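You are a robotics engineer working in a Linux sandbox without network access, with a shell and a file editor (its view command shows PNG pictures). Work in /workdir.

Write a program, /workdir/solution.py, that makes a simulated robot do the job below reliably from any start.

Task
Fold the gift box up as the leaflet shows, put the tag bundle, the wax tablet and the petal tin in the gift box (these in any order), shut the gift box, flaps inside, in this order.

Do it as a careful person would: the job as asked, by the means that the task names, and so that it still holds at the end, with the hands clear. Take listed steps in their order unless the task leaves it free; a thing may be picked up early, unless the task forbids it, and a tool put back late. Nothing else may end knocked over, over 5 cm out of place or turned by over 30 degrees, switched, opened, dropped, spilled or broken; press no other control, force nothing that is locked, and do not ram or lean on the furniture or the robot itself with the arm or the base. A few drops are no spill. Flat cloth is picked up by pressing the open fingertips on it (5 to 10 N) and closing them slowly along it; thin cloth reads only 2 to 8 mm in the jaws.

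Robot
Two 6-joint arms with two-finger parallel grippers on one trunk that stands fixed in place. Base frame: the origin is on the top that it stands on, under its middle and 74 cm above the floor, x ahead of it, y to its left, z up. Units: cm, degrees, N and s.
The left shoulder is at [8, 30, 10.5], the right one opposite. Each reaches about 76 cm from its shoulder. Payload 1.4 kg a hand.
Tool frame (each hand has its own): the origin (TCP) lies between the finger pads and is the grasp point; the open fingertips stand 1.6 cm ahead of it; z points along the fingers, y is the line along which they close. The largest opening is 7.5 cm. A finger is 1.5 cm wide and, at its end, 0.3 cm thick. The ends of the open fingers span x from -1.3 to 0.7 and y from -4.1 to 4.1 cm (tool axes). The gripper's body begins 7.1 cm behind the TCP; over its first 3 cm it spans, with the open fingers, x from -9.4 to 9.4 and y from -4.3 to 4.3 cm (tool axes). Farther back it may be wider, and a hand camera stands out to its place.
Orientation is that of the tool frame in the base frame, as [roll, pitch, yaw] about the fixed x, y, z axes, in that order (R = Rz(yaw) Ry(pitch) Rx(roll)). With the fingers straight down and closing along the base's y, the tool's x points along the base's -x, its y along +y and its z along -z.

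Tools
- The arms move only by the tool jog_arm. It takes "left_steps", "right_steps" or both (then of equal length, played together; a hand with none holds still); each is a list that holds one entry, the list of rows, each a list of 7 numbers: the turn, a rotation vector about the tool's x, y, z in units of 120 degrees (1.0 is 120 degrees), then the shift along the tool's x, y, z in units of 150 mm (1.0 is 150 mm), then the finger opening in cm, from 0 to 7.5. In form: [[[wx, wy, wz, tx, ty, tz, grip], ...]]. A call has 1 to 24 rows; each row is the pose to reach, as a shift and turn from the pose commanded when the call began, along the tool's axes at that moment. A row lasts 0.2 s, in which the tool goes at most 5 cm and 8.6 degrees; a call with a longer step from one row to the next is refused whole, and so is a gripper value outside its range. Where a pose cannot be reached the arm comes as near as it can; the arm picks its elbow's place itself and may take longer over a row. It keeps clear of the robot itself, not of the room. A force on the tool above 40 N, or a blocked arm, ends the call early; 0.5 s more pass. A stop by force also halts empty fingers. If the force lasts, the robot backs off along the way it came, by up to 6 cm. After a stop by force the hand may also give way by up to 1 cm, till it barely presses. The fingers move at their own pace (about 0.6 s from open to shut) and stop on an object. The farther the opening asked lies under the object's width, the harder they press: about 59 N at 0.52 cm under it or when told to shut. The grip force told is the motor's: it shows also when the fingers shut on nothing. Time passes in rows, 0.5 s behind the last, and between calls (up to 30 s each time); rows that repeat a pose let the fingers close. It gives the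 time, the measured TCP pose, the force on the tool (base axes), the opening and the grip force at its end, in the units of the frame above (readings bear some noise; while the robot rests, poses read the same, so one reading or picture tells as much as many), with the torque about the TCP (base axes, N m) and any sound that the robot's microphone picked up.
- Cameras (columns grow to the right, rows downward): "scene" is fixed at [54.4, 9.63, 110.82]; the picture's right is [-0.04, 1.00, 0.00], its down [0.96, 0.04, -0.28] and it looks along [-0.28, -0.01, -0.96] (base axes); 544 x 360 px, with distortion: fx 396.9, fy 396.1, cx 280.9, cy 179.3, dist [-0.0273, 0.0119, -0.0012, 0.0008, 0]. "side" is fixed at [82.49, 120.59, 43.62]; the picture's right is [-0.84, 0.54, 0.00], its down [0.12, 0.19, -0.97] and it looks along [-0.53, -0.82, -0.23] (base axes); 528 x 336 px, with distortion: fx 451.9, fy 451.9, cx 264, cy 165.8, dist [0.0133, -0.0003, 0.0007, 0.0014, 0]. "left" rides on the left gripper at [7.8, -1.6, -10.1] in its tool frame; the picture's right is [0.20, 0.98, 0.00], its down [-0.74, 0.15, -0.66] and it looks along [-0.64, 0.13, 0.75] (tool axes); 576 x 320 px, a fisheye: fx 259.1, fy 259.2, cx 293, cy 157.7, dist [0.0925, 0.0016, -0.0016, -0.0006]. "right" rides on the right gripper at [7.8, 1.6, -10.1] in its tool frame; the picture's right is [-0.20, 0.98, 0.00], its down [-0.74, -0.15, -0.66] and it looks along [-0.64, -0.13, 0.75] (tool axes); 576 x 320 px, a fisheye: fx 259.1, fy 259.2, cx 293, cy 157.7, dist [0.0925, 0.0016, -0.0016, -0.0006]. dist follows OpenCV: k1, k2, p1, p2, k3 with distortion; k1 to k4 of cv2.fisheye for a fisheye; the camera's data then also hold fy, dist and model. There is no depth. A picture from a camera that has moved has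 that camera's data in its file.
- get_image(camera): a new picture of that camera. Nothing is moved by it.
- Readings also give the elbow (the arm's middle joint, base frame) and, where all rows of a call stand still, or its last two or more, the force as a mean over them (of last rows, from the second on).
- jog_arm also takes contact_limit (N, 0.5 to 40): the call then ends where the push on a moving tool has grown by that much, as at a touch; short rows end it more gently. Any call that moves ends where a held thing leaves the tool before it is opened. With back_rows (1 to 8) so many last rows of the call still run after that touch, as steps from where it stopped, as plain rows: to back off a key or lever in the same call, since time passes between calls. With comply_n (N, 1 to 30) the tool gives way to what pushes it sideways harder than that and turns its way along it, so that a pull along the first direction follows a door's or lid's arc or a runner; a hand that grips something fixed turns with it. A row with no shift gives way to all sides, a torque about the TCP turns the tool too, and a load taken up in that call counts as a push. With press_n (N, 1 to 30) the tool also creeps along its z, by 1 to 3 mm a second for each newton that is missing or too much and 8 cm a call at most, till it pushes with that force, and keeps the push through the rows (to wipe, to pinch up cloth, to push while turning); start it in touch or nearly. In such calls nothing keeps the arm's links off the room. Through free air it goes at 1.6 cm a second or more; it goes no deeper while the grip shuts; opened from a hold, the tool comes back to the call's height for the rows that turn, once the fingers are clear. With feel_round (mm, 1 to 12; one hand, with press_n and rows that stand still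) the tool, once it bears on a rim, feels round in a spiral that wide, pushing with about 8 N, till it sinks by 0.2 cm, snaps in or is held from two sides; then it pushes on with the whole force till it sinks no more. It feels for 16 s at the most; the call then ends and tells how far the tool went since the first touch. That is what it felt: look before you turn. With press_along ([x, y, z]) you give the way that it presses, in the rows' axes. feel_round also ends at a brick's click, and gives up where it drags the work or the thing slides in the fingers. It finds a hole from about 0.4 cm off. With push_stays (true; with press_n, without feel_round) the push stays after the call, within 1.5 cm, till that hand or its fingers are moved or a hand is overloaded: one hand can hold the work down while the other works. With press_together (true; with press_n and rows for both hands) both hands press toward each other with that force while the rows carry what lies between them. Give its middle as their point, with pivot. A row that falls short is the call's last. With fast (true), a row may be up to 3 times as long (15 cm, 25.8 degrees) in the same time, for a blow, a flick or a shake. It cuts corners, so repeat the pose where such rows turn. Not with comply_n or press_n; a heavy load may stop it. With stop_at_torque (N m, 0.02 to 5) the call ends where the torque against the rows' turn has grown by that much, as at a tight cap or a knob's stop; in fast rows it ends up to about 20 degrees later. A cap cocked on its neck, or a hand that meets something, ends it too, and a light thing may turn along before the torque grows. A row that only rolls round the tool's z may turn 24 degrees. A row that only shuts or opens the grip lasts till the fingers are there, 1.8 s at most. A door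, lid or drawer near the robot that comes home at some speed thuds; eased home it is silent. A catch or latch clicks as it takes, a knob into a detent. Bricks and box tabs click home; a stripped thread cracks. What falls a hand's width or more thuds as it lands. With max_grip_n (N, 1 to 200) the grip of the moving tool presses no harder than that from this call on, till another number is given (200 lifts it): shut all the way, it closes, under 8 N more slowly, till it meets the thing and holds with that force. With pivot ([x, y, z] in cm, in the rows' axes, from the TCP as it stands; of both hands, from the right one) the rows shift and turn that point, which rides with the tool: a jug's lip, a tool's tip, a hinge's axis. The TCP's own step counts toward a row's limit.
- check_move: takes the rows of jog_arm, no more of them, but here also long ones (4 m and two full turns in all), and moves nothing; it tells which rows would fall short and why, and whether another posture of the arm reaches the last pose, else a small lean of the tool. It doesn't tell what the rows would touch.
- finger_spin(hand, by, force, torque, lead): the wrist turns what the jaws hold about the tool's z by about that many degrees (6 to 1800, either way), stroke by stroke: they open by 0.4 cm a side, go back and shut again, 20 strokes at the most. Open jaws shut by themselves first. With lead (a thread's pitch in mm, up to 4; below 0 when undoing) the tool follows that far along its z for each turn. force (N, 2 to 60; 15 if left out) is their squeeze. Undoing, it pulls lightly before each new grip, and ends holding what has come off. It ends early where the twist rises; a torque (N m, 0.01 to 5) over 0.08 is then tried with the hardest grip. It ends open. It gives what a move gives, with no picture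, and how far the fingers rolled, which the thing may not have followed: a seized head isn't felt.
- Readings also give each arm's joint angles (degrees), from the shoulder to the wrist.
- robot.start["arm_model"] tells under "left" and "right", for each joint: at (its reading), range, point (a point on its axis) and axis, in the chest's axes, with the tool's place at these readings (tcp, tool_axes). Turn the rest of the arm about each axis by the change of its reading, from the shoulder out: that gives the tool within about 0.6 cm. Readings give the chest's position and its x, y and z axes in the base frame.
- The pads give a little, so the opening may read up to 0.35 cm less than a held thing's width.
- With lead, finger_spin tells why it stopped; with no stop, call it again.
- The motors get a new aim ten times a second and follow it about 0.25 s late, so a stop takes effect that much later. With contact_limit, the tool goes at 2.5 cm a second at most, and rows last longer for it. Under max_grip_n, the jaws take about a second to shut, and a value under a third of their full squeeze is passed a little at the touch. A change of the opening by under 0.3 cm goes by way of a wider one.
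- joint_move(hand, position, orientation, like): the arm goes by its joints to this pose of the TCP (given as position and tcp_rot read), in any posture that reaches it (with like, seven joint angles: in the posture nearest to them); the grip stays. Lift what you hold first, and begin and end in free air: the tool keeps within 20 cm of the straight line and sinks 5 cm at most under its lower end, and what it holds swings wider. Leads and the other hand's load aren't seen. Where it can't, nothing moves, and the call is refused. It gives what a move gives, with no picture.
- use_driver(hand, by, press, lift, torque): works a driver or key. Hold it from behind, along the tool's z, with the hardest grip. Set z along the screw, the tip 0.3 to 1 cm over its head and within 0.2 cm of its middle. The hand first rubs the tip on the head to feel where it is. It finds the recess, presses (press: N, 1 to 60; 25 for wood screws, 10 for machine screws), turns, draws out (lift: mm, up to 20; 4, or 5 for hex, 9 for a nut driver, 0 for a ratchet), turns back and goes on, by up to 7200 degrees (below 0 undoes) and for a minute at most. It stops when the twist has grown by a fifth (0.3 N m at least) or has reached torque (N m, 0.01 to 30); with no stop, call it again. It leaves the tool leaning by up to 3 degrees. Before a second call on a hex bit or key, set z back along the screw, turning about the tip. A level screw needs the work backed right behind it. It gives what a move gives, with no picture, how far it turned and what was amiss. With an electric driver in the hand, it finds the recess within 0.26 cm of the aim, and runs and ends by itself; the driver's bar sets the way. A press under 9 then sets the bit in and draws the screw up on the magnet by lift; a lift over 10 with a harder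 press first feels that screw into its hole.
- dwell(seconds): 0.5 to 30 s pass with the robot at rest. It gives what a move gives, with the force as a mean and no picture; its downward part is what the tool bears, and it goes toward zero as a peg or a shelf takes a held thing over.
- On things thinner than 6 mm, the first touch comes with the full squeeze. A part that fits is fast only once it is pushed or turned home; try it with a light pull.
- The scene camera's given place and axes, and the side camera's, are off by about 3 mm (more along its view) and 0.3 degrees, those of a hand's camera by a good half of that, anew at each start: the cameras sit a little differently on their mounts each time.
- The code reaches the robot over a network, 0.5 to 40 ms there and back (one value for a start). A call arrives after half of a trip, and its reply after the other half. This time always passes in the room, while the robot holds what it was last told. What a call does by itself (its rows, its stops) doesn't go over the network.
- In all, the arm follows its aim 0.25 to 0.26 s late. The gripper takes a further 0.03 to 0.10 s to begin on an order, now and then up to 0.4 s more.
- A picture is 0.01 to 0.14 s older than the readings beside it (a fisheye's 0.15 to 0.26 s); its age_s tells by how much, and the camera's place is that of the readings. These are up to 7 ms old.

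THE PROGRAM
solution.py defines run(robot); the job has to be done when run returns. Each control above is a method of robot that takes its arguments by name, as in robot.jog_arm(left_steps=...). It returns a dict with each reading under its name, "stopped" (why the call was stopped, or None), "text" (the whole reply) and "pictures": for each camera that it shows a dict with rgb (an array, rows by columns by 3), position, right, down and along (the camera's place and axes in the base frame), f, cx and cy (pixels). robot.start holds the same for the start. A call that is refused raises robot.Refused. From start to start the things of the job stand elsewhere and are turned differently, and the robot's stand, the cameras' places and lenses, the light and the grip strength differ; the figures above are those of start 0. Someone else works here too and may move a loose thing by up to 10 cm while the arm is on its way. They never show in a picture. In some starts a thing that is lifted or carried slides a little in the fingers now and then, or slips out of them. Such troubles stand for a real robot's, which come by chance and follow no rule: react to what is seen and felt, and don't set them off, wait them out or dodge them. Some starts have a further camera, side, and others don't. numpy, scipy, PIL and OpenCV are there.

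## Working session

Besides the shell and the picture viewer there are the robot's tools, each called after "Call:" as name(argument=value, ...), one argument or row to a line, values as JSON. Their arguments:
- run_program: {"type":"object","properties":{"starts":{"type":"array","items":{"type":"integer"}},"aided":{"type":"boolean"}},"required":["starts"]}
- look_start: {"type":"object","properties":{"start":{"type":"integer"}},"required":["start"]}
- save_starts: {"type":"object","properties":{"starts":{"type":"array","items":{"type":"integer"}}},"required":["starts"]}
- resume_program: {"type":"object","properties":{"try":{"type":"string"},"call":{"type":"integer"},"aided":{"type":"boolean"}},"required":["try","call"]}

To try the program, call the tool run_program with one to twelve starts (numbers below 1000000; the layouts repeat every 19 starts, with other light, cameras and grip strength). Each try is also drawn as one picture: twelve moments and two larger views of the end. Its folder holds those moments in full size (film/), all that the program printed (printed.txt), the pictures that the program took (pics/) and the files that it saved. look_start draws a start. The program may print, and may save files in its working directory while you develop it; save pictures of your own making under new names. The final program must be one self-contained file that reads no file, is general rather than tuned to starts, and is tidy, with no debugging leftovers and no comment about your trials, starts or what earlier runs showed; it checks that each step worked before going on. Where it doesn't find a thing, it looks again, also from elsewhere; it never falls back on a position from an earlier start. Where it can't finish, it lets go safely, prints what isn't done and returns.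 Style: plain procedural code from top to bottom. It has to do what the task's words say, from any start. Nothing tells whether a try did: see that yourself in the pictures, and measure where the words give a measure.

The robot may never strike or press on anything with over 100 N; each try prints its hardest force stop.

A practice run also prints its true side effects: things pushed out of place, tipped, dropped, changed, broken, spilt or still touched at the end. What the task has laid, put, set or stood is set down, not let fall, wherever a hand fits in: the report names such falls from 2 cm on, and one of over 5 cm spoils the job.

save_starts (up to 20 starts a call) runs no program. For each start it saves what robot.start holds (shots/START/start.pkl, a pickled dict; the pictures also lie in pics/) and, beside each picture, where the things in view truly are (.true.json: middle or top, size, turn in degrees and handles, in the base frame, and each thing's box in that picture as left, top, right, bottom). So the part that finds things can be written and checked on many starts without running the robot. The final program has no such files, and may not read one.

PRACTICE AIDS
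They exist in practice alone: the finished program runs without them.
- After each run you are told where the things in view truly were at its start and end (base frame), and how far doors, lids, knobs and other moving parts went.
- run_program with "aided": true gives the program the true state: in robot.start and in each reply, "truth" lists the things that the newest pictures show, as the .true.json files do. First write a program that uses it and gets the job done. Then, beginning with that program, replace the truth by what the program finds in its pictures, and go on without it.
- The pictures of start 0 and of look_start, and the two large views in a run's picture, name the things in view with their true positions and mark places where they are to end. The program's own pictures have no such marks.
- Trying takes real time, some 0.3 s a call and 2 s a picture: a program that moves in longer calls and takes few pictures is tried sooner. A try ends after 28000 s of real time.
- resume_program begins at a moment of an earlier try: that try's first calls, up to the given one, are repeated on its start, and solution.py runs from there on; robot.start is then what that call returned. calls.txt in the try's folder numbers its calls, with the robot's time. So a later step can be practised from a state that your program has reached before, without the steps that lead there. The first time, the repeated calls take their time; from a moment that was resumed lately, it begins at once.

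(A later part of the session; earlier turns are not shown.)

```bash
cd /workdir; cat src/g_job.py
```

```text
# ---------------------------------------------------------------- steps
# A step has the ways to make it, notes what it is expected to bring about, and tells whether it is made.

SLOTS = {"tag bundle": (-0.2, 5.0, 0), "wax tablet": (-0.2, -5.5, 0), "petal tin": (-0.2, -0.5, 90)}


def folding(label, result, least, ways, *arguments, handy=2.8):
    """A fold is made once the angles named in its expected result add up to `least`."""
    return {"label": label, "ways": lambda: ways(*arguments), "loose": list(result), "handy": handy,
            "expect": lambda: WORLD.update(folds={**WORLD["folds"], **result}),
            "made": lambda: sum(WORLD["folds"][name] for name in result) >= least}


def shifting(goal):
    ways = ways_to_carry if is_tray() else ways_to_drag
    return {"label": "move the box within reach", "ways": lambda: ways(goal), "expect": lambda: move_box(goal), "loose": ["box"],
            "made": lambda: is_near(WORLD["box"], {"pose": goal}), "handy": 3.0}


def putting(name, label, goals, made, means):
    def expect():
        WORLD["things"] = {**WORLD["things"], **{name: goal for _, goal in goals()[:1]}}

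    return {"label": label, "ways": lambda: (way for ways in means for way in ways(name, goals())), "expect": expect, "loose": [name],
            "made": made, "handy": 3.0}


def packing(name):
    def is_packed():
        x, y, _ = apply(inverse(WORLD["box"]) @ WORLD["things"][name], filling(name)[:, :3]).T
        return -5.5 < x.min() and x.max() < 4.5 and np.abs(y).max() < 8

    slot = shifted(CARD * UP) @ on_table(*SLOTS[name])
    return putting(name, "put the %s in" % name, lambda: [(0, WORLD["box"] @ slot)] if stands_safely() else [], is_packed, [ways_to_put])


def parking(name, ground):
    return putting(name, "move the %s aside" % name, lambda: free_spots(name, ground, 5),
                   lambda: is_inside(name) or cdist(ground, footprint(name)).min() > 2.4, [ways_to_put, ways_to_slide])


def fetching(name):
    return putting(name, "slide the %s into the open" % name, lambda: free_spots(name, swept_ground(WORLD["box"]), cramp(WORLD["things"][name]) - 2),
                   lambda: True, [ways_to_slide])


TRAY = [folding("raise a side", {("side", s): 83}, 68, ways_to_raise_side, s) for s in (1, -1)] \
    + [dict(folding("turn an ear in", {(ear, s): 81}, 62, ways_to_turn_ear, (ear, s)), loose=[("side", s), (ear, s)])
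       for s in (1, -1) for ear in ("front ear", "back ear")] \
    + [folding("raise the front wall", {"front": 52, "top": 1}, 38, ways_to_raise_front),
       folding("crease the front wall's top", {"top": 47, "inner": 6}, 36, ways_to_crease_top),
       dict(folding("lock the inner wall", {"front": 89, "top": 78, "inner": 101}, 0, ways_to_roll_wall),
            made=lambda: is_tray() and WORLD["clicks"] > 1)]
BACK = [folding("raise the back wall", {"back": 48, "lid": 0}, 30, ways_to_raise_back)]
LID = [folding("turn a wing in", {("wing", s): 84}, 74, ways_to_turn_wing, s) for s in (1, -1)] \
    + [folding("turn the flap in", {"flap": 70}, 48, ways_to_turn_flap)]
SHUT = [folding("shut the lid", {"back": 87, "lid": 93}, 169, ways_to_shut, handy=1.5)]


def set_bounds():
    """The room behind, right and left that is known to be free: what the robot and the things take up, and sides where the floor is seen."""
    balls = np.vstack([arm_balls(hand, ARM[hand]["home"], WIDE) + [0, 0, 0, 1.5] for hand in HANDS]
                      + [[*ARM[hand]["points"][0], 9] for hand in HANDS] + [[*T[:3, 3], 13.5] for T in WORLD["things"].values()] + [[0, 0, 0, 7]])
    ahead, aside, _ = apply(inverse(WORLD["table"]), balls[:, :3]).T
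    WORLD["bounds"] = ((ahead - balls[:, 3]).min(), (aside - balls[:, 3]).min() - 50 * WORLD["open"][-1],
                       (aside + balls[:, 3]).max() + 50 * WORLD["open"][1])


def footprint(name, spot=None):
    return apply(WORLD["things"][name] if spot is None else spot, filling(name)[:, :3])[:, :2]


def cramp(spot):
    """How many cm nearer to the mast or an arm's foot a spot is than a hand would like."""
    return max(0, 17 - np.linalg.norm(spot[:2, 3] + [2, 0]), *(21 - np.linalg.norm(spot[:2, 3] - ARM[hand]["points"][0][:2]) for hand in HANDS))


def free_spots(name, ground, most):
    """The best few spots for a thing, with their costs: surely on the table, clear of that ground and of the other things, and cramped so much at most."""
    start, spots = WORLD["things"][name], []
    known = apply(inverse(WORLD["table"]), [0 * UP, *(T[:3, 3] for T in WORLD["things"].values()), *(ARM[hand]["points"][0] for hand in HANDS)])
    taken = np.vstack([ground] + [footprint(other) for other in THINGS if other != name])
    for way, azimuth in itertools.product((3.5, 6, 9, 13, 18, 25, 35, 50), range(0, 360, 15)):
        spot = shifted(way * heading(azimuth)) @ start
        (ahead, aside, _), clearance = apply(inverse(WORLD["table"]), spot[:3, 3]), cdist(taken, footprint(name, spot)).min()
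        if known[:, 0].min() < ahead < -5.5 and known[:, 1].min() - 2.5 < aside < known[:, 1].max() + 2.5 and clearance > 3.5 and cramp(spot) <= most:
            spots.append((way / 40 + cramp(spot) / 6 + 4 / min(clearance, 12) - 0.4, spot))
    spots.sort(key=lambda spot: spot[0])
    return [spot for k, spot in enumerate(spots) if all(np.linalg.norm(spot[1] - other) > 2 for _, other in spots[:k])][:8]


def stands_at_edge():
    """Poses of the blank with its front over the table's edge, the handiest first."""
    middle = apply(inverse(WORLD["table"]), [20, 0, 0])[1]
    return [WORLD["table"] @ shifted([-2, middle + aside, 0]) for aside in (0, 1.5, -1.5, 4, -4, 7, -7, 11, -11)]


def stands_on_table():
    """Poses of the tray on the table that it can be taken to without touching the mast, the handiest first."""
    points = np.vstack(list(box_points(np.eye(4), WORLD["folds"]).values()))
    wide = 1 if WORLD["open"][1] or not WORLD["open"][-1] else -1
    handy = [(23, -9, -90), (22, -11, -103), (21, -8, -90), (23, -4, -82), (22, -3, -120), (22, -5, -65), (19, -9, -105), (22, 4, -60)]
    others = list(itertools.product((20, 25), (-7, 0, 7), (0, -40, -85, -120)))
    for s, (x, y, yaw) in [(s, stand) for stands in (handy, others) for s in (wide, -wide) for stand in stands]:
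        box = on_table(x, y * s, yaw * s)
        beyond = apply(inverse(WORLD["table"]) @ box, GRIDS["floor"])[:, 0].max()
        if beyond < 2 and min(gap(carried(T, np.c_[points, 0 * points[:, 0]]), MAST) for T in on_the_way(box, 6)[1:]) > 0.5:
            yield box


def plan(step):
    return cheapest(choose(options) for options in step["ways"]())


def swept_ground(goal):
    """The points of the table that the box passes low over on its way to a goal."""
    points = np.vstack(list(box_points(np.eye(4), WORLD["folds"]).values()))
    return np.vstack([apply(box, points[points[:, 2] < 4])[:, :2] for box in on_the_way(goal, 8)])


def clearing(goal):
    """The steps that move aside what lies in the box's way to a goal."""
    return [step for step in (parking(name, swept_ground(goal)) for name in THINGS) if not step["made"]()]


def state():
    return {key: WORLD[key] for key in ("box", "folds", "things")}


def rehearse(given, steps):
    """The costs of as many of the steps as could be made in a row, once the given ones are made."""
    real, costs = state(), []
    for step in given:
        step["expect"]()
    for step in steps:
        cost = plan(step)[0]
        if cost >= IMPOSSIBLE:
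            break
        costs.append(cost / step["handy"])
        step["expect"]()
    WORLD.update(real)
    return costs


def stand_cost(goal, steps):
    """What the steps would cost with the box standing there: more for things that must give way, and for steps that can't be made."""
    moves = [] if goal is WORLD["box"] else clearing(goal) + [shifting(goal)]
    costs = rehearse(moves, steps)
    ahead = rehearse([], moves) if costs else []
    if costs: print("   rehearse", goal[:2, 3], "%.0f" % yaw_of(goal), np.round(ahead, 1), np.round(costs, 1))  # DEV
    if not costs or len(ahead) < len(moves):
        return np.inf
    return 1.8 * max(costs + ahead) + 0.6 * np.mean(costs) + 0.8 * len(moves[1:]) + 3 * (1 - len(costs) / len(steps)) ** 0.5


def relocate(stands, steps):
    """Take the box to the stand that suits the steps best, if there is one."""
    cost, goal = cheapest((stand_cost(box, steps), box) for box in itertools.chain([WORLD["box"]], stands()))
    if cost < np.inf and goal is not WORLD["box"]:
        make(clearing(goal))
        attempt(shifting(goal))


# ---------------------------------------------------------------- carrying steps out

def retire():
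    """Both hands go to where they wait, the higher one first."""
    done = [reach(hand, rest_stop(hand), np.inf) for hand in sorted(HANDS, key=lambda hand: -aimed(hand)[2, 3])]
    for hand in HANDS:
        ARM[hand]["slack"] = np.zeros(6)
    return all(done)


def views(hand, count):
    """Stops with ample room from which a hand's camera sees the box, in postures as unlike each other as can be."""
    chance, shape = np.random.default_rng(0), box_shape()
    target = apply(WORLD["box"], [-3, 0, shape[0].maxes[2]])
    R, distances = Rotation.from_quat(chance.normal(size=(9000, 4))).as_matrix(), chance.uniform(20, 38, 9000)
    sights = np.outer(distances, [-0.35, 0, 0.94]) + ARM[hand]["mount"][:3, 3]
    tools = pose(R, target + chance.normal(0, [3, 3, 0], (9000, 3)) - np.einsum("nij,nj->ni", R, sights))
    qs = joints_for(hand, tools)
    good = (room(hand, qs) > 12) & (np.abs(qs[:, 0]) < 80) & (tools[:, 2, 3] > target[2] + 9) & (tools[:, 2, 2] < -0.5)
    options = [(distance / 100, [stop(T, WIDE, shape=shape)]) for distance, T in zip(distances[good], tools[good])]
    stops = [path[0] for cost, path in shortlist(hand, options, 16 * count) if cost < 1.5]
    postures, chosen = np.array([joints_for(hand, point["pose"]) * [1, 1, 1, 1, 1, 0.6] for point in stops]), [0] * bool(stops)
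    while len(chosen) < min(count, len(stops)):
        chosen.append(cdist(postures, postures[chosen]).min(1).argmax())
    return [stops[k] for k in sorted(chosen, key=lambda k: postures[k, 5])]


def tour(hand, stops, camera):
    """A camera's pictures with the hand at each of the stops that it can get to."""
    retire()
    return [look(camera) for point in stops if shortlist(hand, [(0, [dict(point, shape=box_shape())])], 1) and reach(hand, point)]


def look_round(count):
    """Pictures by each hand from so many sides of the box, and of the scene with each arm swung aside and with both at rest."""
    pictures = [picture for hand in HANDS for picture in tour(hand, views(hand, count), hand)]
    pictures += [picture for hand in HANDS for picture in tour(hand, [rest_stop(hand, 70)], "scene")]
    retire()
    return pictures + [look("scene")]


def look_aside():
    """Pictures by each hand of the table beyond its arm, which hides it from the scene's camera."""
    return [picture for hand in HANDS for picture in tour(hand, [rest_stop(hand, 12, (-35, 32, -5, 33, 98))], hand)]


def examine(pictures, loose, other):
    """Take stock from these pictures and the scene's; failing that, look again from elsewhere."""
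    return observe(pictures + [look("scene")], loose, other) or observe(look_round(2), loose, other) \
        or observe(look_aside() + look_round(1), loose, other)


def back_out(hand, thing):
    """Stop pushing, set down a thing that is held, let go and draw the fingers back."""
    T, width = aimed(hand), WORLD["readings"][hand + "_width"]
    grip = min(WIDE, width + 1.5 * (width > ARM[hand]["grip"] + 0.04))
    if thing and width > ARM[hand]["grip"] + 0.4:
        T = shifted((1.3 - T[2, 3]) * UP) @ T
    follow({hand: [stop(T, ARM[hand]["grip"], step=0.6)]}, rest=1)
    T = aimed(hand)
    follow({hand: [stop(T, grip)]}, rest=2)
    for way in (-5 * T[:3, 2], 5 * UP, -3 * T[:3, 2], 3 * UP):
        if follow({hand: [stop(shifted(way) @ T, grip, step=1.0), stop(shifted(1.5 * way + 2 * UP) @ T, WIDE, step=1.0)]}):
            break


def shut_lid(paths):
    """Plough the lid over, tuck its flap in till it is seen to be behind the front wall, and only then press the lid home."""
    behind, ahead = paths

    def run_rows(rows):
        return work({behind: lid_path(paths[behind][0]["stance"], rows), ahead: front_path(paths[ahead][0]["stance"], rows)})

    going = work({hand: path[:4 + len(PLOUGHING)] for hand, path in paths.items()})
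    for _ in range(3):
        if going and run_rows(TUCKING):
            WORLD["folds"] = {**WORLD["folds"], "back": 90, "lid": 88, "flap": 88}
            observe([look(ahead), look(behind), look("scene")], ["lid", "flap"], WORLD["folds"])
            if WORLD["folds"]["lid"] > 80 and WORLD["folds"]["flap"] > 75:
                return run_rows(PRESSING)
        going = going and run_rows(LIFTING)
    return False


def perform(paths):
    """Run the working hand's path, while the other waits, holds the box down, or runs its own in step."""
    worker, helper = paths
    if len(paths[helper]) == len(paths[worker]):
        return shut_lid(paths) if "stance" in paths[worker][0] else work(paths)
    if len(paths[helper]) == 1:
        return work({worker: paths[worker]}, max_grip_n=25 if "thing" in paths[worker][0] else 200)
    return follow({helper: paths[helper]}) and work({worker: paths[worker]}, max_grip_n=200) and follow({helper: paths[helper][-2::-1]})


def shun(paths):
    """Note that these paths have failed."""
    for hand, path in paths.items():
        ARM[hand]["failed"] = [*ARM[hand]["failed"], inverse(WORLD["box"]) @ path[0]["pose"]]


def approach(step, limit):
    """Bring the hands to a step and look again from there, till its plan begins where they are. Gives that plan, if one costs less than the limit."""
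    seen = False
    for _ in range(5):
        cost, paths = plan(step)
        if _ != 1: show(step["label"], cost, paths)  # DEV
        if cost >= limit:
            break
        if seen and all(is_near(aimed(hand), path[0]) for hand, path in paths.items()):
            return paths
        seen = retire() and all(reach(hand, paths[hand][0]) for hand in reversed(paths))
        if not seen:
            shun(paths)
        pictures = [look(hand) for hand in paths if len(paths[hand]) > 1]
        seen = examine(pictures, [name for name in step["loose"] if name in THINGS], WORLD["folds"]) and seen
        for picture in pictures:
            ARM[picture["camera"]]["slack"] = picture["slack"]
    retire()
    return None


def attempt(step, limit=IMPOSSIBLE):
    """Run a step and look at what came of it. False if there is no way to do it, or its outcome isn't made out."""
    paths = approach(step, limit)
    if not paths:
        return False
    before, busy = state(), [hand for hand in paths if len(paths[hand]) > 1]
    WORLD["clicks"] *= is_tray()
    performed, other = perform(paths), before["folds"]
    step["expect"]()
    if not performed:
        print("   FAILED")  # DEV
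        other = WORLD["folds"]
        WORLD.update(before)
        for hand in busy:
            back_out(hand, paths[hand][0].get("thing"))
    pictures = [look(hand) for hand in busy]
    retire()
    seen = examine(pictures, step["loose"], other)
    tell("after " + step["label"], full=True)  # DEV
    shun(paths)
    if step["made"]():
        for hand in HANDS:
            ARM[hand]["failed"] = []
    if not seen:
        raise Unfinished("could not see what came of trying to " + step["label"])
    return True


def get_at(steps, stands):
    """Attempt the first of the steps. Where that isn't handy, its thing is first slid into the open, or the box moved."""
    names, limit = [name for name in THINGS if name in steps[0]["loose"]], steps[0]["handy"]
    for more in range(3):
        fetches = [fetching(name) for name in names if more or cramp(WORLD["things"][name]) > 3.5]
        if attempt(steps[0], limit + more) or any(map(attempt, fetches)) and attempt(steps[0], limit + more):
            return True
        relocate(stands, fetches * (more == 1) + steps)
    return attempt(steps[0])


def make(steps, stands=list):
    """Make the steps in their order, each till it is seen to be made."""
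    tries = [0] * len(steps)
    while due := [k for k, step in enumerate(steps) if not step["made"]()]:
        step, tries[due[0]] = steps[due[0]], tries[due[0]] + 1
        if tries[due[0]] > 4 or not get_at([steps[k] for k in due], stands):
            raise Unfinished("could not " + step["label"])


# ---------------------------------------------------------------- the job

def calibrate():
    """Look at the flat blank from all round, to learn where the hands truly are. Gives the pictures once they all agree."""
    for _ in range(3):
        pictures = look_round(6)
        search_box(pictures[-1:], range(-180, 180, 15))
        fit_calibration(pictures)
        print("cal", len(pictures), np.array([outline_share([picture]) for picture in pictures]), ARM["left"]["errors"][:9], ARM["right"]["errors"][:9])  # DEV
        cameras = [picture["camera"] for picture in pictures]
        if min(map(cameras.count, HANDS)) > 2 and all(outline_share([picture]) > 0.5 for picture in pictures):
            return pictures
        for hand in HANDS:
            set_errors(hand, np.zeros(15))
    raise Unfinished("could not make out the flat gift box")


def survey(robot):
    """Find the blank, the table's edge and the things."""
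    WORLD.update(robot=robot, readings=dict(robot.start), slip=np.zeros(6), box=np.eye(4), folds=dict.fromkeys(FOLDS, 0.0), things={}, clicks=0)
    for hand in HANDS:
        set_up_arm(hand, robot.start)
    scene = develop(robot.start["pictures"]["scene"], "scene")
    search_box([scene], range(-180, 180, 15))
    WORLD["table"], WORLD["open"] = find_table(scene)
    set_bounds()
    pictures = calibrate()
    for name in THINGS:
        if not (find_thing(pictures[::-1], name, 65) or find_thing(look_aside() + look_round(1), name, 65)):
            raise Unfinished("could not find the " + name)
    checked(pictures, list(THINGS), dict(WORLD), WORLD["folds"], True)  # DEV
    set_bounds()


def run(robot):
    try:
        survey(robot)
        make(TRAY, stands_at_edge)
        make(BACK, stands_on_table)
        make(LID, stands_on_table)
        pack = [packing(name) for name in sorted(SLOTS, key=lambda name: (SLOTS[name][2], cramp(WORLD["things"][name])))]
        make(pack, stands_on_table)
        make(pack + LID + SHUT, stands_on_table)
        print("Done: the gift box is folded, packed and shut.")
    except (Unfinished, robot.Refused) as reason:
        print("Not done: %s." % reason)
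```

```bash
cd /workdir; cat src/a_geom.py src/b_arm.py
```

```text
import functools
import itertools
import re

import cv2
import numpy as np
from scipy.spatial import cKDTree
from scipy.spatial.distance import cdist
from scipy.spatial.transform import Rotation

HANDS = ("left", "right")
SIDE = {"left": 1, "right": -1}
OTHER = {"left": "right", "right": "left"}
NEAR = {1: "left", -1: "right"}
UP = np.array([0.0, 0.0, 1.0])

WORLD = {}  # the robot, its last readings, the box's pose and folds, the things on the table
ARM = {}    # for each hand: its geometry, its calibration and what it was last told


class Unfinished(Exception):
    """What keeps the job from being done."""


# ---------------------------------------------------------------- geometry

def unit(v):
    v = np.asarray(v, float)
    return v / np.linalg.norm(v)


def pose(R, p):
    T = np.zeros(np.broadcast_shapes(np.shape(R)[:-2], np.shape(p)[:-1]) + (4, 4))
    T[..., :3, :3], T[..., :3, 3], T[..., 3, 3] = R, p, 1
    return T


def shifted(p):
    return pose(np.eye(3), p)


def turn(axis, degrees):
    x, y, z = unit(axis)
    K = np.array([[0, -z, y], [z, 0, -x], [-y, x, 0]])
    angle = np.radians(degrees)[..., None, None]
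    return np.eye(3) + np.sin(angle) * K + (1 - np.cos(angle)) * (K @ K)


def about(point, axis, degrees):
    R = turn(axis, degrees)
    return pose(R, point - R @ np.asarray(point, float))


def nudge(x):
    """A motion given as three shifts in cm and a rotation vector in degrees."""
    return pose(cv2.Rodrigues(np.radians(x[3:6]))[0], x[:3])


def on_table(x, y, yaw):
    return pose(turn(UP, yaw), [x, y, 0])


def yaw_of(T):
    return np.degrees(np.arctan2(T[1, 0], T[0, 0]))


def inverse(T):
    return np.linalg.inv(T)


def apply(T, points):
    """Points carried by a pose, or by each of a row of poses."""
    points = np.asarray(points, float)
    if points.ndim == 1:
        return T[..., :3, :3] @ points + T[..., :3, 3]
    return points @ np.swapaxes(T[..., :3, :3], -1, -2) + T[..., None, :3, 3]


def between(A, B):
    D = inverse(A) @ B
    return np.concatenate([D[..., :3, 3], Rotation.from_matrix(D[..., :3, :3]).as_rotvec(degrees=True)], -1)


def heading(azimuth, dip=0.0):
    a, d = np.radians([azimuth, dip])
    return np.array([np.cos(a) * np.cos(d), np.sin(a) * np.cos(d), -np.sin(d)])


def facing(z, x):
    """The orientation whose z is z and whose x is as near x as can be."""
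    z = unit(z)
    x = unit(x - z * (z @ x))
    return np.column_stack([x, np.cross(z, x), z])


def placed(R, at, point):
    """The pose of orientation R that has its own `point` at `at`."""
    return pose(R, np.asarray(at, float) - R @ np.asarray(point, float))

# ---------------------------------------------------------------- the arms

JOINTS = [0, 1, 3, 4, 5, 6]
STIFFNESS = np.radians([80, 80, 80, 10, 10, 10])         # N m per degree of lag
FRICTION = np.array([0.42, 0.9, 0.9, 0.75, 0.62, 0.58])  # degrees that a joint trails its aim
PLAY = 0.18                                              # degrees that a link trails its motor
DRAG = np.array([0, 0, 0, 0.7, 0, 0])                    # rows that it trails the others
SAG = np.array([0, 0.08, 0.28, 0.15, 0.15, 0])           # degrees per N m, unseen by the motors
SQUARE = np.array([0.0, 0, 90, 90, 90, 0])               # the posture with every axis along one of the base's
LINK_MIDDLES = (np.eye(6) + np.eye(6, k=1))[:5] / 2
BORNE = np.triu(np.ones((6, 6))) * [0, 1.5, 1.0, 0.45, 0.4, 0.7]  # kg of each link that each joint bears
WIDE = 7.5
TIP = np.array([-0.1, 0.0, 1.6])


def set_up_arm(hand, start):
    model = start["arm_model"][hand]
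    chest = pose(np.array(start["chest axes"]).T, start["chest position"])
    tool = pose(Rotation.from_matrix(np.array(model["tool_axes"]).T).as_matrix(), model["tcp"])
    ARM[hand] = arm = {
        "points": apply(chest, model["point"])[JOINTS],
        "axes": np.array([unit(chest[:3, :3] @ model["axis"][j]) for j in JOINTS]),
        "zero": np.array(model["at"])[JOINTS],
        "home": np.array(model["at"])[JOINTS],
        "range": np.maximum(np.array(model["range"])[JOINTS], [[-360], [-70], [-360], [-360], [-360], [-360]]),
        "tool": chest @ tool,
        "push": np.zeros(3),
        "lead": np.zeros(6),
        "slack": np.zeros(6),
        "grip": WIDE,
        "failed": [],
        "told": read_pose(hand),
    }
    tool, points, axes = chain(hand, SQUARE)
    points[:, 1] = points[0, 1]
    arm.update(zero=SQUARE, tool=tool, points=points, axes=np.round(axes))
    arm["mount"] = inverse(read_pose(hand)) @ given_camera(start["pictures"][hand])
    arm["home load"] = weight_load(hand, arm["home"])
    arm["aim"] = read_joints(hand)
    set_errors(hand, np.zeros(15))


def link_motions(hand, q):
    """How each link of the ideal arm has moved from the square posture."""
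    arm = ARM[hand]
    return list(itertools.accumulate(map(about, arm["points"], arm["axes"], np.moveaxis(q - arm["zero"], -1, 0)), np.matmul))


def chain(hand, q):
    """Tool pose, joint points and joint axes of the ideal arm."""
    arm, links = ARM[hand], link_motions(hand, q)
    return (links[-1] @ arm["tool"], np.stack([apply(T, point) for T, point in zip(links, arm["points"])], -2),
            np.stack([T[..., :3, :3] @ axis for T, axis in zip(links, arm["axes"])], -2))


def solve_chain(hand, T):
    """Joint angles of the ideal arm for the tool pose T. Out of reach, they lie beyond the joints' stops."""
    arm = ARM[hand]
    base, shoulder, elbow, bend, swivel, roll = arm["points"]
    wrist = np.r_[roll[:2], swivel[2]]
    upper, fore, short = (complex(v[2], v[0]) for v in (elbow - shoulder, bend - elbow, wrist - bend))
    D = T @ inverse(arm["tool"])
    x, y, z = np.moveaxis(apply(D, wrist) - base, -1, 0)
    swung = np.degrees(np.arctan2(y, x))
    M = turn(UP, -swung) @ D[..., :3, :3]
    pitch = np.arctan2(M[..., 0, 2], M[..., 2, 2])
    span = z + 1j * np.hypot(x, y) - complex(*(shoulder - base)[[2, 0]]) - short * np.exp(1j * pitch)
    cosine = (np.abs(span) ** 2 - abs(upper) ** 2 - abs(fore) ** 2) / (2 * abs(upper * fore))
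    third = np.where(cosine < 0.98, np.arccos(np.clip(cosine, -1, 1)), -2) - np.angle(fore / upper)
    second = np.angle(span / (upper + fore * np.exp(1j * third)))
    angles = np.stack([np.radians(swung), second, third, pitch - second - third,
                       -np.arcsin(np.clip(M[..., 1, 2], -1, 1)), np.arctan2(M[..., 1, 0], M[..., 1, 1])], -1)
    return SQUARE + np.degrees(angles) * np.sign(arm["axes"].sum(1))


def weight_load(hand, q):
    """Torque of the arm's own weight on each joint, N m."""
    T, points, axes = chain(hand, q)
    centres = np.concatenate([LINK_MIDDLES @ points, apply(T, [[-4, 0, -9]])], -2)
    moments = BORNE @ centres - BORNE.sum(1)[:, None] * points
    return 0.0981 * (moments[..., 0] * axes[..., 1] - moments[..., 1] * axes[..., 0])


def set_errors(hand, errors):
    """errors: six joint offsets, the tool's shift in the home posture, and the camera's slip on its mount."""
    arm = ARM[hand]
    arm["errors"] = errors
    arm["shift"] = chain(hand, arm["home"])[0][:3, 3] - chain(hand, arm["home"] + errors[:6])[0][:3, 3] + errors[6:9]


def unseen(hand, q):
    arm = ARM[hand]
    return arm["errors"][:6] + arm["slack"] + SAG * (weight_load(hand, q) - arm["home load"])


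def true_pose(hand, q):
    """Where the tool truly is when the motors read q."""
    return shifted(ARM[hand]["shift"]) @ chain(hand, q + unseen(hand, q))[0]


def joints_for(hand, T):
    """What the motors must read for the tool to be truly at T."""
    q = solve_chain(hand, shifted(-ARM[hand]["shift"]) @ T)
    return q - unseen(hand, q)


def room(hand, q):
    """Degrees from q to the nearest stop of a joint."""
    return np.minimum(q - ARM[hand]["range"][:, 0], ARM[hand]["range"][:, 1] - q).min(-1)


def read_pose(hand):
    readings = WORLD["readings"]
    R = Rotation.from_euler("xyz", readings[hand + "_tcp_rot"], degrees=True).as_matrix()
    return pose(R, readings[hand + "_position"])


def read_joints(hand):
    return solve_chain(hand, read_pose(hand))


def where(hand):
    return true_pose(hand, read_joints(hand))


def aimed(hand):
    return true_pose(hand, ARM[hand]["aim"])


def note(reply):
    WORLD["readings"].update(reply)
    WORLD["clicks"] += str(reply.get("heard")).count("click")
    return reply


def fill_in(paths, step, spin, least=1):
    """Poses along straight lines through the given ones, `step` cm and `spin` degrees apart at most, and how far along each is."""
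    paths = np.array(paths)
    gaps = np.array([between(path[:-1], path[1:]) for path in paths])
    sizes = np.maximum(np.linalg.norm(gaps[..., :3], axis=2) / step, np.linalg.norm(gaps[..., 3:], axis=2) / spin)
    counts = np.ceil(np.maximum(sizes.max(0), least) - 0.01).astype(int)
    parts = [(k, (i + 1) / count) for k, count in enumerate(counts) for i in range(count)]
    return [np.array([path[k] @ nudge(own[k] * t) for k, t in parts]) for path, own in zip(paths, gaps)], np.sum(parts, 1)


def levers(hand, q):
    """How far the fingertips go for a radian of each joint."""
    T, points, axes = chain(hand, q)
    return np.cross(axes, apply(T, TIP)[..., None, :] - points)


def lag_for(hand, qs, pushes):
    """How far the soft joints must be told beyond their places for the fingertips to push like that."""
    return (levers(hand, qs) * np.asarray(pushes)[:, None]).sum(2) / 100 / STIFFNESS


def send(poses, grips, **options):
    """Tell both arms their poses and openings, row by row.
    Card that springs from the jaws stops a call, and so may a joint that sticks; the rest is then sent again."""
    reasons = "left the tool|was blocked;"
    while len(grips[0]):
        poses, along = fill_in([[ARM[hand]["told"], *own] for hand, own in zip(HANDS, poses)], 4.5, 7.5)
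        grips, steps, done = np.clip(grips, 0, WIDE)[:, np.ceil(along - 1.001).astype(int)], {}, 24
        for hand, own, grip in zip(HANDS, poses, grips):
            moves = between(ARM[hand]["told"], own[:done])
            steps[hand + "_steps"] = [np.c_[moves[:, 3:] / 120, moves[:, :3] / 15, grip[:done]].tolist()]
            ARM[hand]["told"] = own[:done][-1]
        reply = note(WORLD["robot"].jog_arm(**steps, **options))
        if reply["stopped"]:
            for hand in HANDS:
                ARM[hand]["told"] = read_pose(hand)
            passing = re.search(r"in row (\d+).*(%s)" % reasons, reply["text"])
            if not passing:
                for hand in HANDS:
                    ARM[hand].update(aim=read_joints(hand), lead=np.zeros(6), push=np.zeros(3))
                return False
            done, reasons = int(passing[1]) - 1, "left the tool"
        poses, grips = [own[done:] for own in poses], grips[:, done:]
    return all(float(miss) < 1.5 for miss in re.findall(r"short by ([\d.]+) cm", reply["text"]))


def play(rows, **options):
    """Run rows of joint angles, openings and pushes. Each joint is led by its friction and by the lag that gives the push."""
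    count = len(next(iter(rows.values()))[0])
    poses, grips = ({hand: [ARM[hand][key]] * count for hand in HANDS} for key in ("told", "grip"))
    for hand, (qs, grips[hand], pushes) in rows.items():
        leads = [ARM[hand]["lead"]]
        for change in np.diff(qs, axis=0, prepend=[read_joints(hand)]):
            leads.append(np.clip(leads[-1] + 6 * change, -FRICTION, FRICTION))
        poses[hand] = chain(hand, qs + leads[1:] + lag_for(hand, qs, pushes) + DRAG * np.diff(qs, axis=0, append=qs[-1:]))[0]
        ARM[hand].update(aim=qs[-1], lead=leads[-1], push=pushes[-1], grip=grips[hand][-1])
    return send(list(poses.values()), list(grips.values()), **options)


def stop(T, grip, push=(0, 0, 0), step=2.0, **more):
    """A point of a hand's path: its pose, its opening, the force it exerts, and the cm a row on the way there."""
    return {"pose": T, "grip": grip, "push": np.array(push, float), "step": step, **more}


def here(hand):
    return stop(aimed(hand), ARM[hand]["grip"], ARM[hand]["push"])


def follow(paths, rest=0, **options):
    """Move hands together in straight lines through the stops of their paths."""
    poses, grips, pushes, steps = (np.array([[point[key] for point in [here(hand)] + path] for hand, path in paths.items()])
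                                   for key in ("pose", "grip", "push", "step"))
    ramps = np.maximum(1, np.linalg.norm(np.diff(pushes, axis=1), axis=2).max(0) / 5)
    poses, along = fill_in(poses, steps[:, 1:], 5, ramps)
    keep, marks, rows = np.minimum(np.arange(len(along) + rest), len(along) - 1), np.arange(grips.shape[1]), {}
    for k, hand in enumerate(paths):
        qs = joints_for(hand, poses[k][keep])
        if room(hand, qs).min() < 0:
            return False
        rows[hand] = (qs, np.interp(along[keep], marks, grips[k]),
                      np.array([np.interp(along[keep], marks, part) for part in pushes[k].T]).T)
    return play(rows, **options)


def missing_push(hand, axes):
    """The force that would bring the fingertips from where they are to where they should be, along those axes."""
    arms = levers(hand, ARM[hand]["aim"]) * axes
    softness = arms.T @ (arms / STIFFNESS[:, None]) * np.radians(0.01) + 0.08 * np.eye(3)
    return np.linalg.solve(softness, (apply(aimed(hand), TIP) - apply(where(hand), TIP)) * axes)


def holds(hand, width):
    return width[0] < WORLD["readings"][hand + "_width"] < width[1]


def work(paths, **options):
    """Run paths side by side. A stop of the first may ask to `rest` some rows, `wait` some seconds, `insist` with up to so many N,
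    be made only `unless` so many clicks were heard, or check the `width` that the jaws hold. False if cut short or that check fails."""
    worker, first = next(iter(paths)), 0
    extra = {hand: np.zeros(3) for hand in paths}
    for last, point in enumerate(paths[worker], 1):
        if WORLD["clicks"] >= point.get("unless", np.inf):
            first = last
        if first == last or last < len(paths[worker]) and not {"rest", "insist"} & set(point):
            continue
        most = point.get("insist", 0)
        extra = {hand: more * most / max(np.max(most), np.linalg.norm(more), 1) for hand, more in extra.items()}
        parts = {hand: [dict(each, push=each["push"] + extra[hand]) for each in paths[hand][first:last]] for hand in paths}
        done = follow(parts, point.get("rest", 0), **options)
        tell("  %d" % last, *paths)  # DEV
        if not done or not holds(worker, point.get("width", (-9, 99))):
            return False
        if "wait" in point:
            note(WORLD["robot"].dwell(seconds=point["wait"]))
        extra = {hand: more + missing_push(hand, np.sign(most)) for hand, more in extra.items()}
        first = last
    return True


def swing(hand, way, grip, rest=1):
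    """Move a hand by its joints through the postures of `way`."""
    way = np.array([ARM[hand]["aim"], *way])
    fine = np.vstack([np.linspace(a, b, 9) for a, b in zip(way, way[1:])])
    poses = chain(hand, fine)[0]
    gaps = between(poses[:-1], poses[1:])
    rows = np.r_[0, np.cumsum(np.maximum(np.linalg.norm(gaps[:, :3], axis=1) / 3, np.linalg.norm(gaps[:, 3:], axis=1) / 5.5))]
    count = int(rows[-1]) + 1
    times = np.r_[0.4, np.arange(1, count), count - 0.4, [count] * (rest + 1)] * rows[-1] / count
    qs = np.array([np.interp(times, rows, joint) for joint in fine.T]).T
    return play({hand: (qs, np.full(len(qs), float(grip)), np.zeros((len(qs), 3)))})
```

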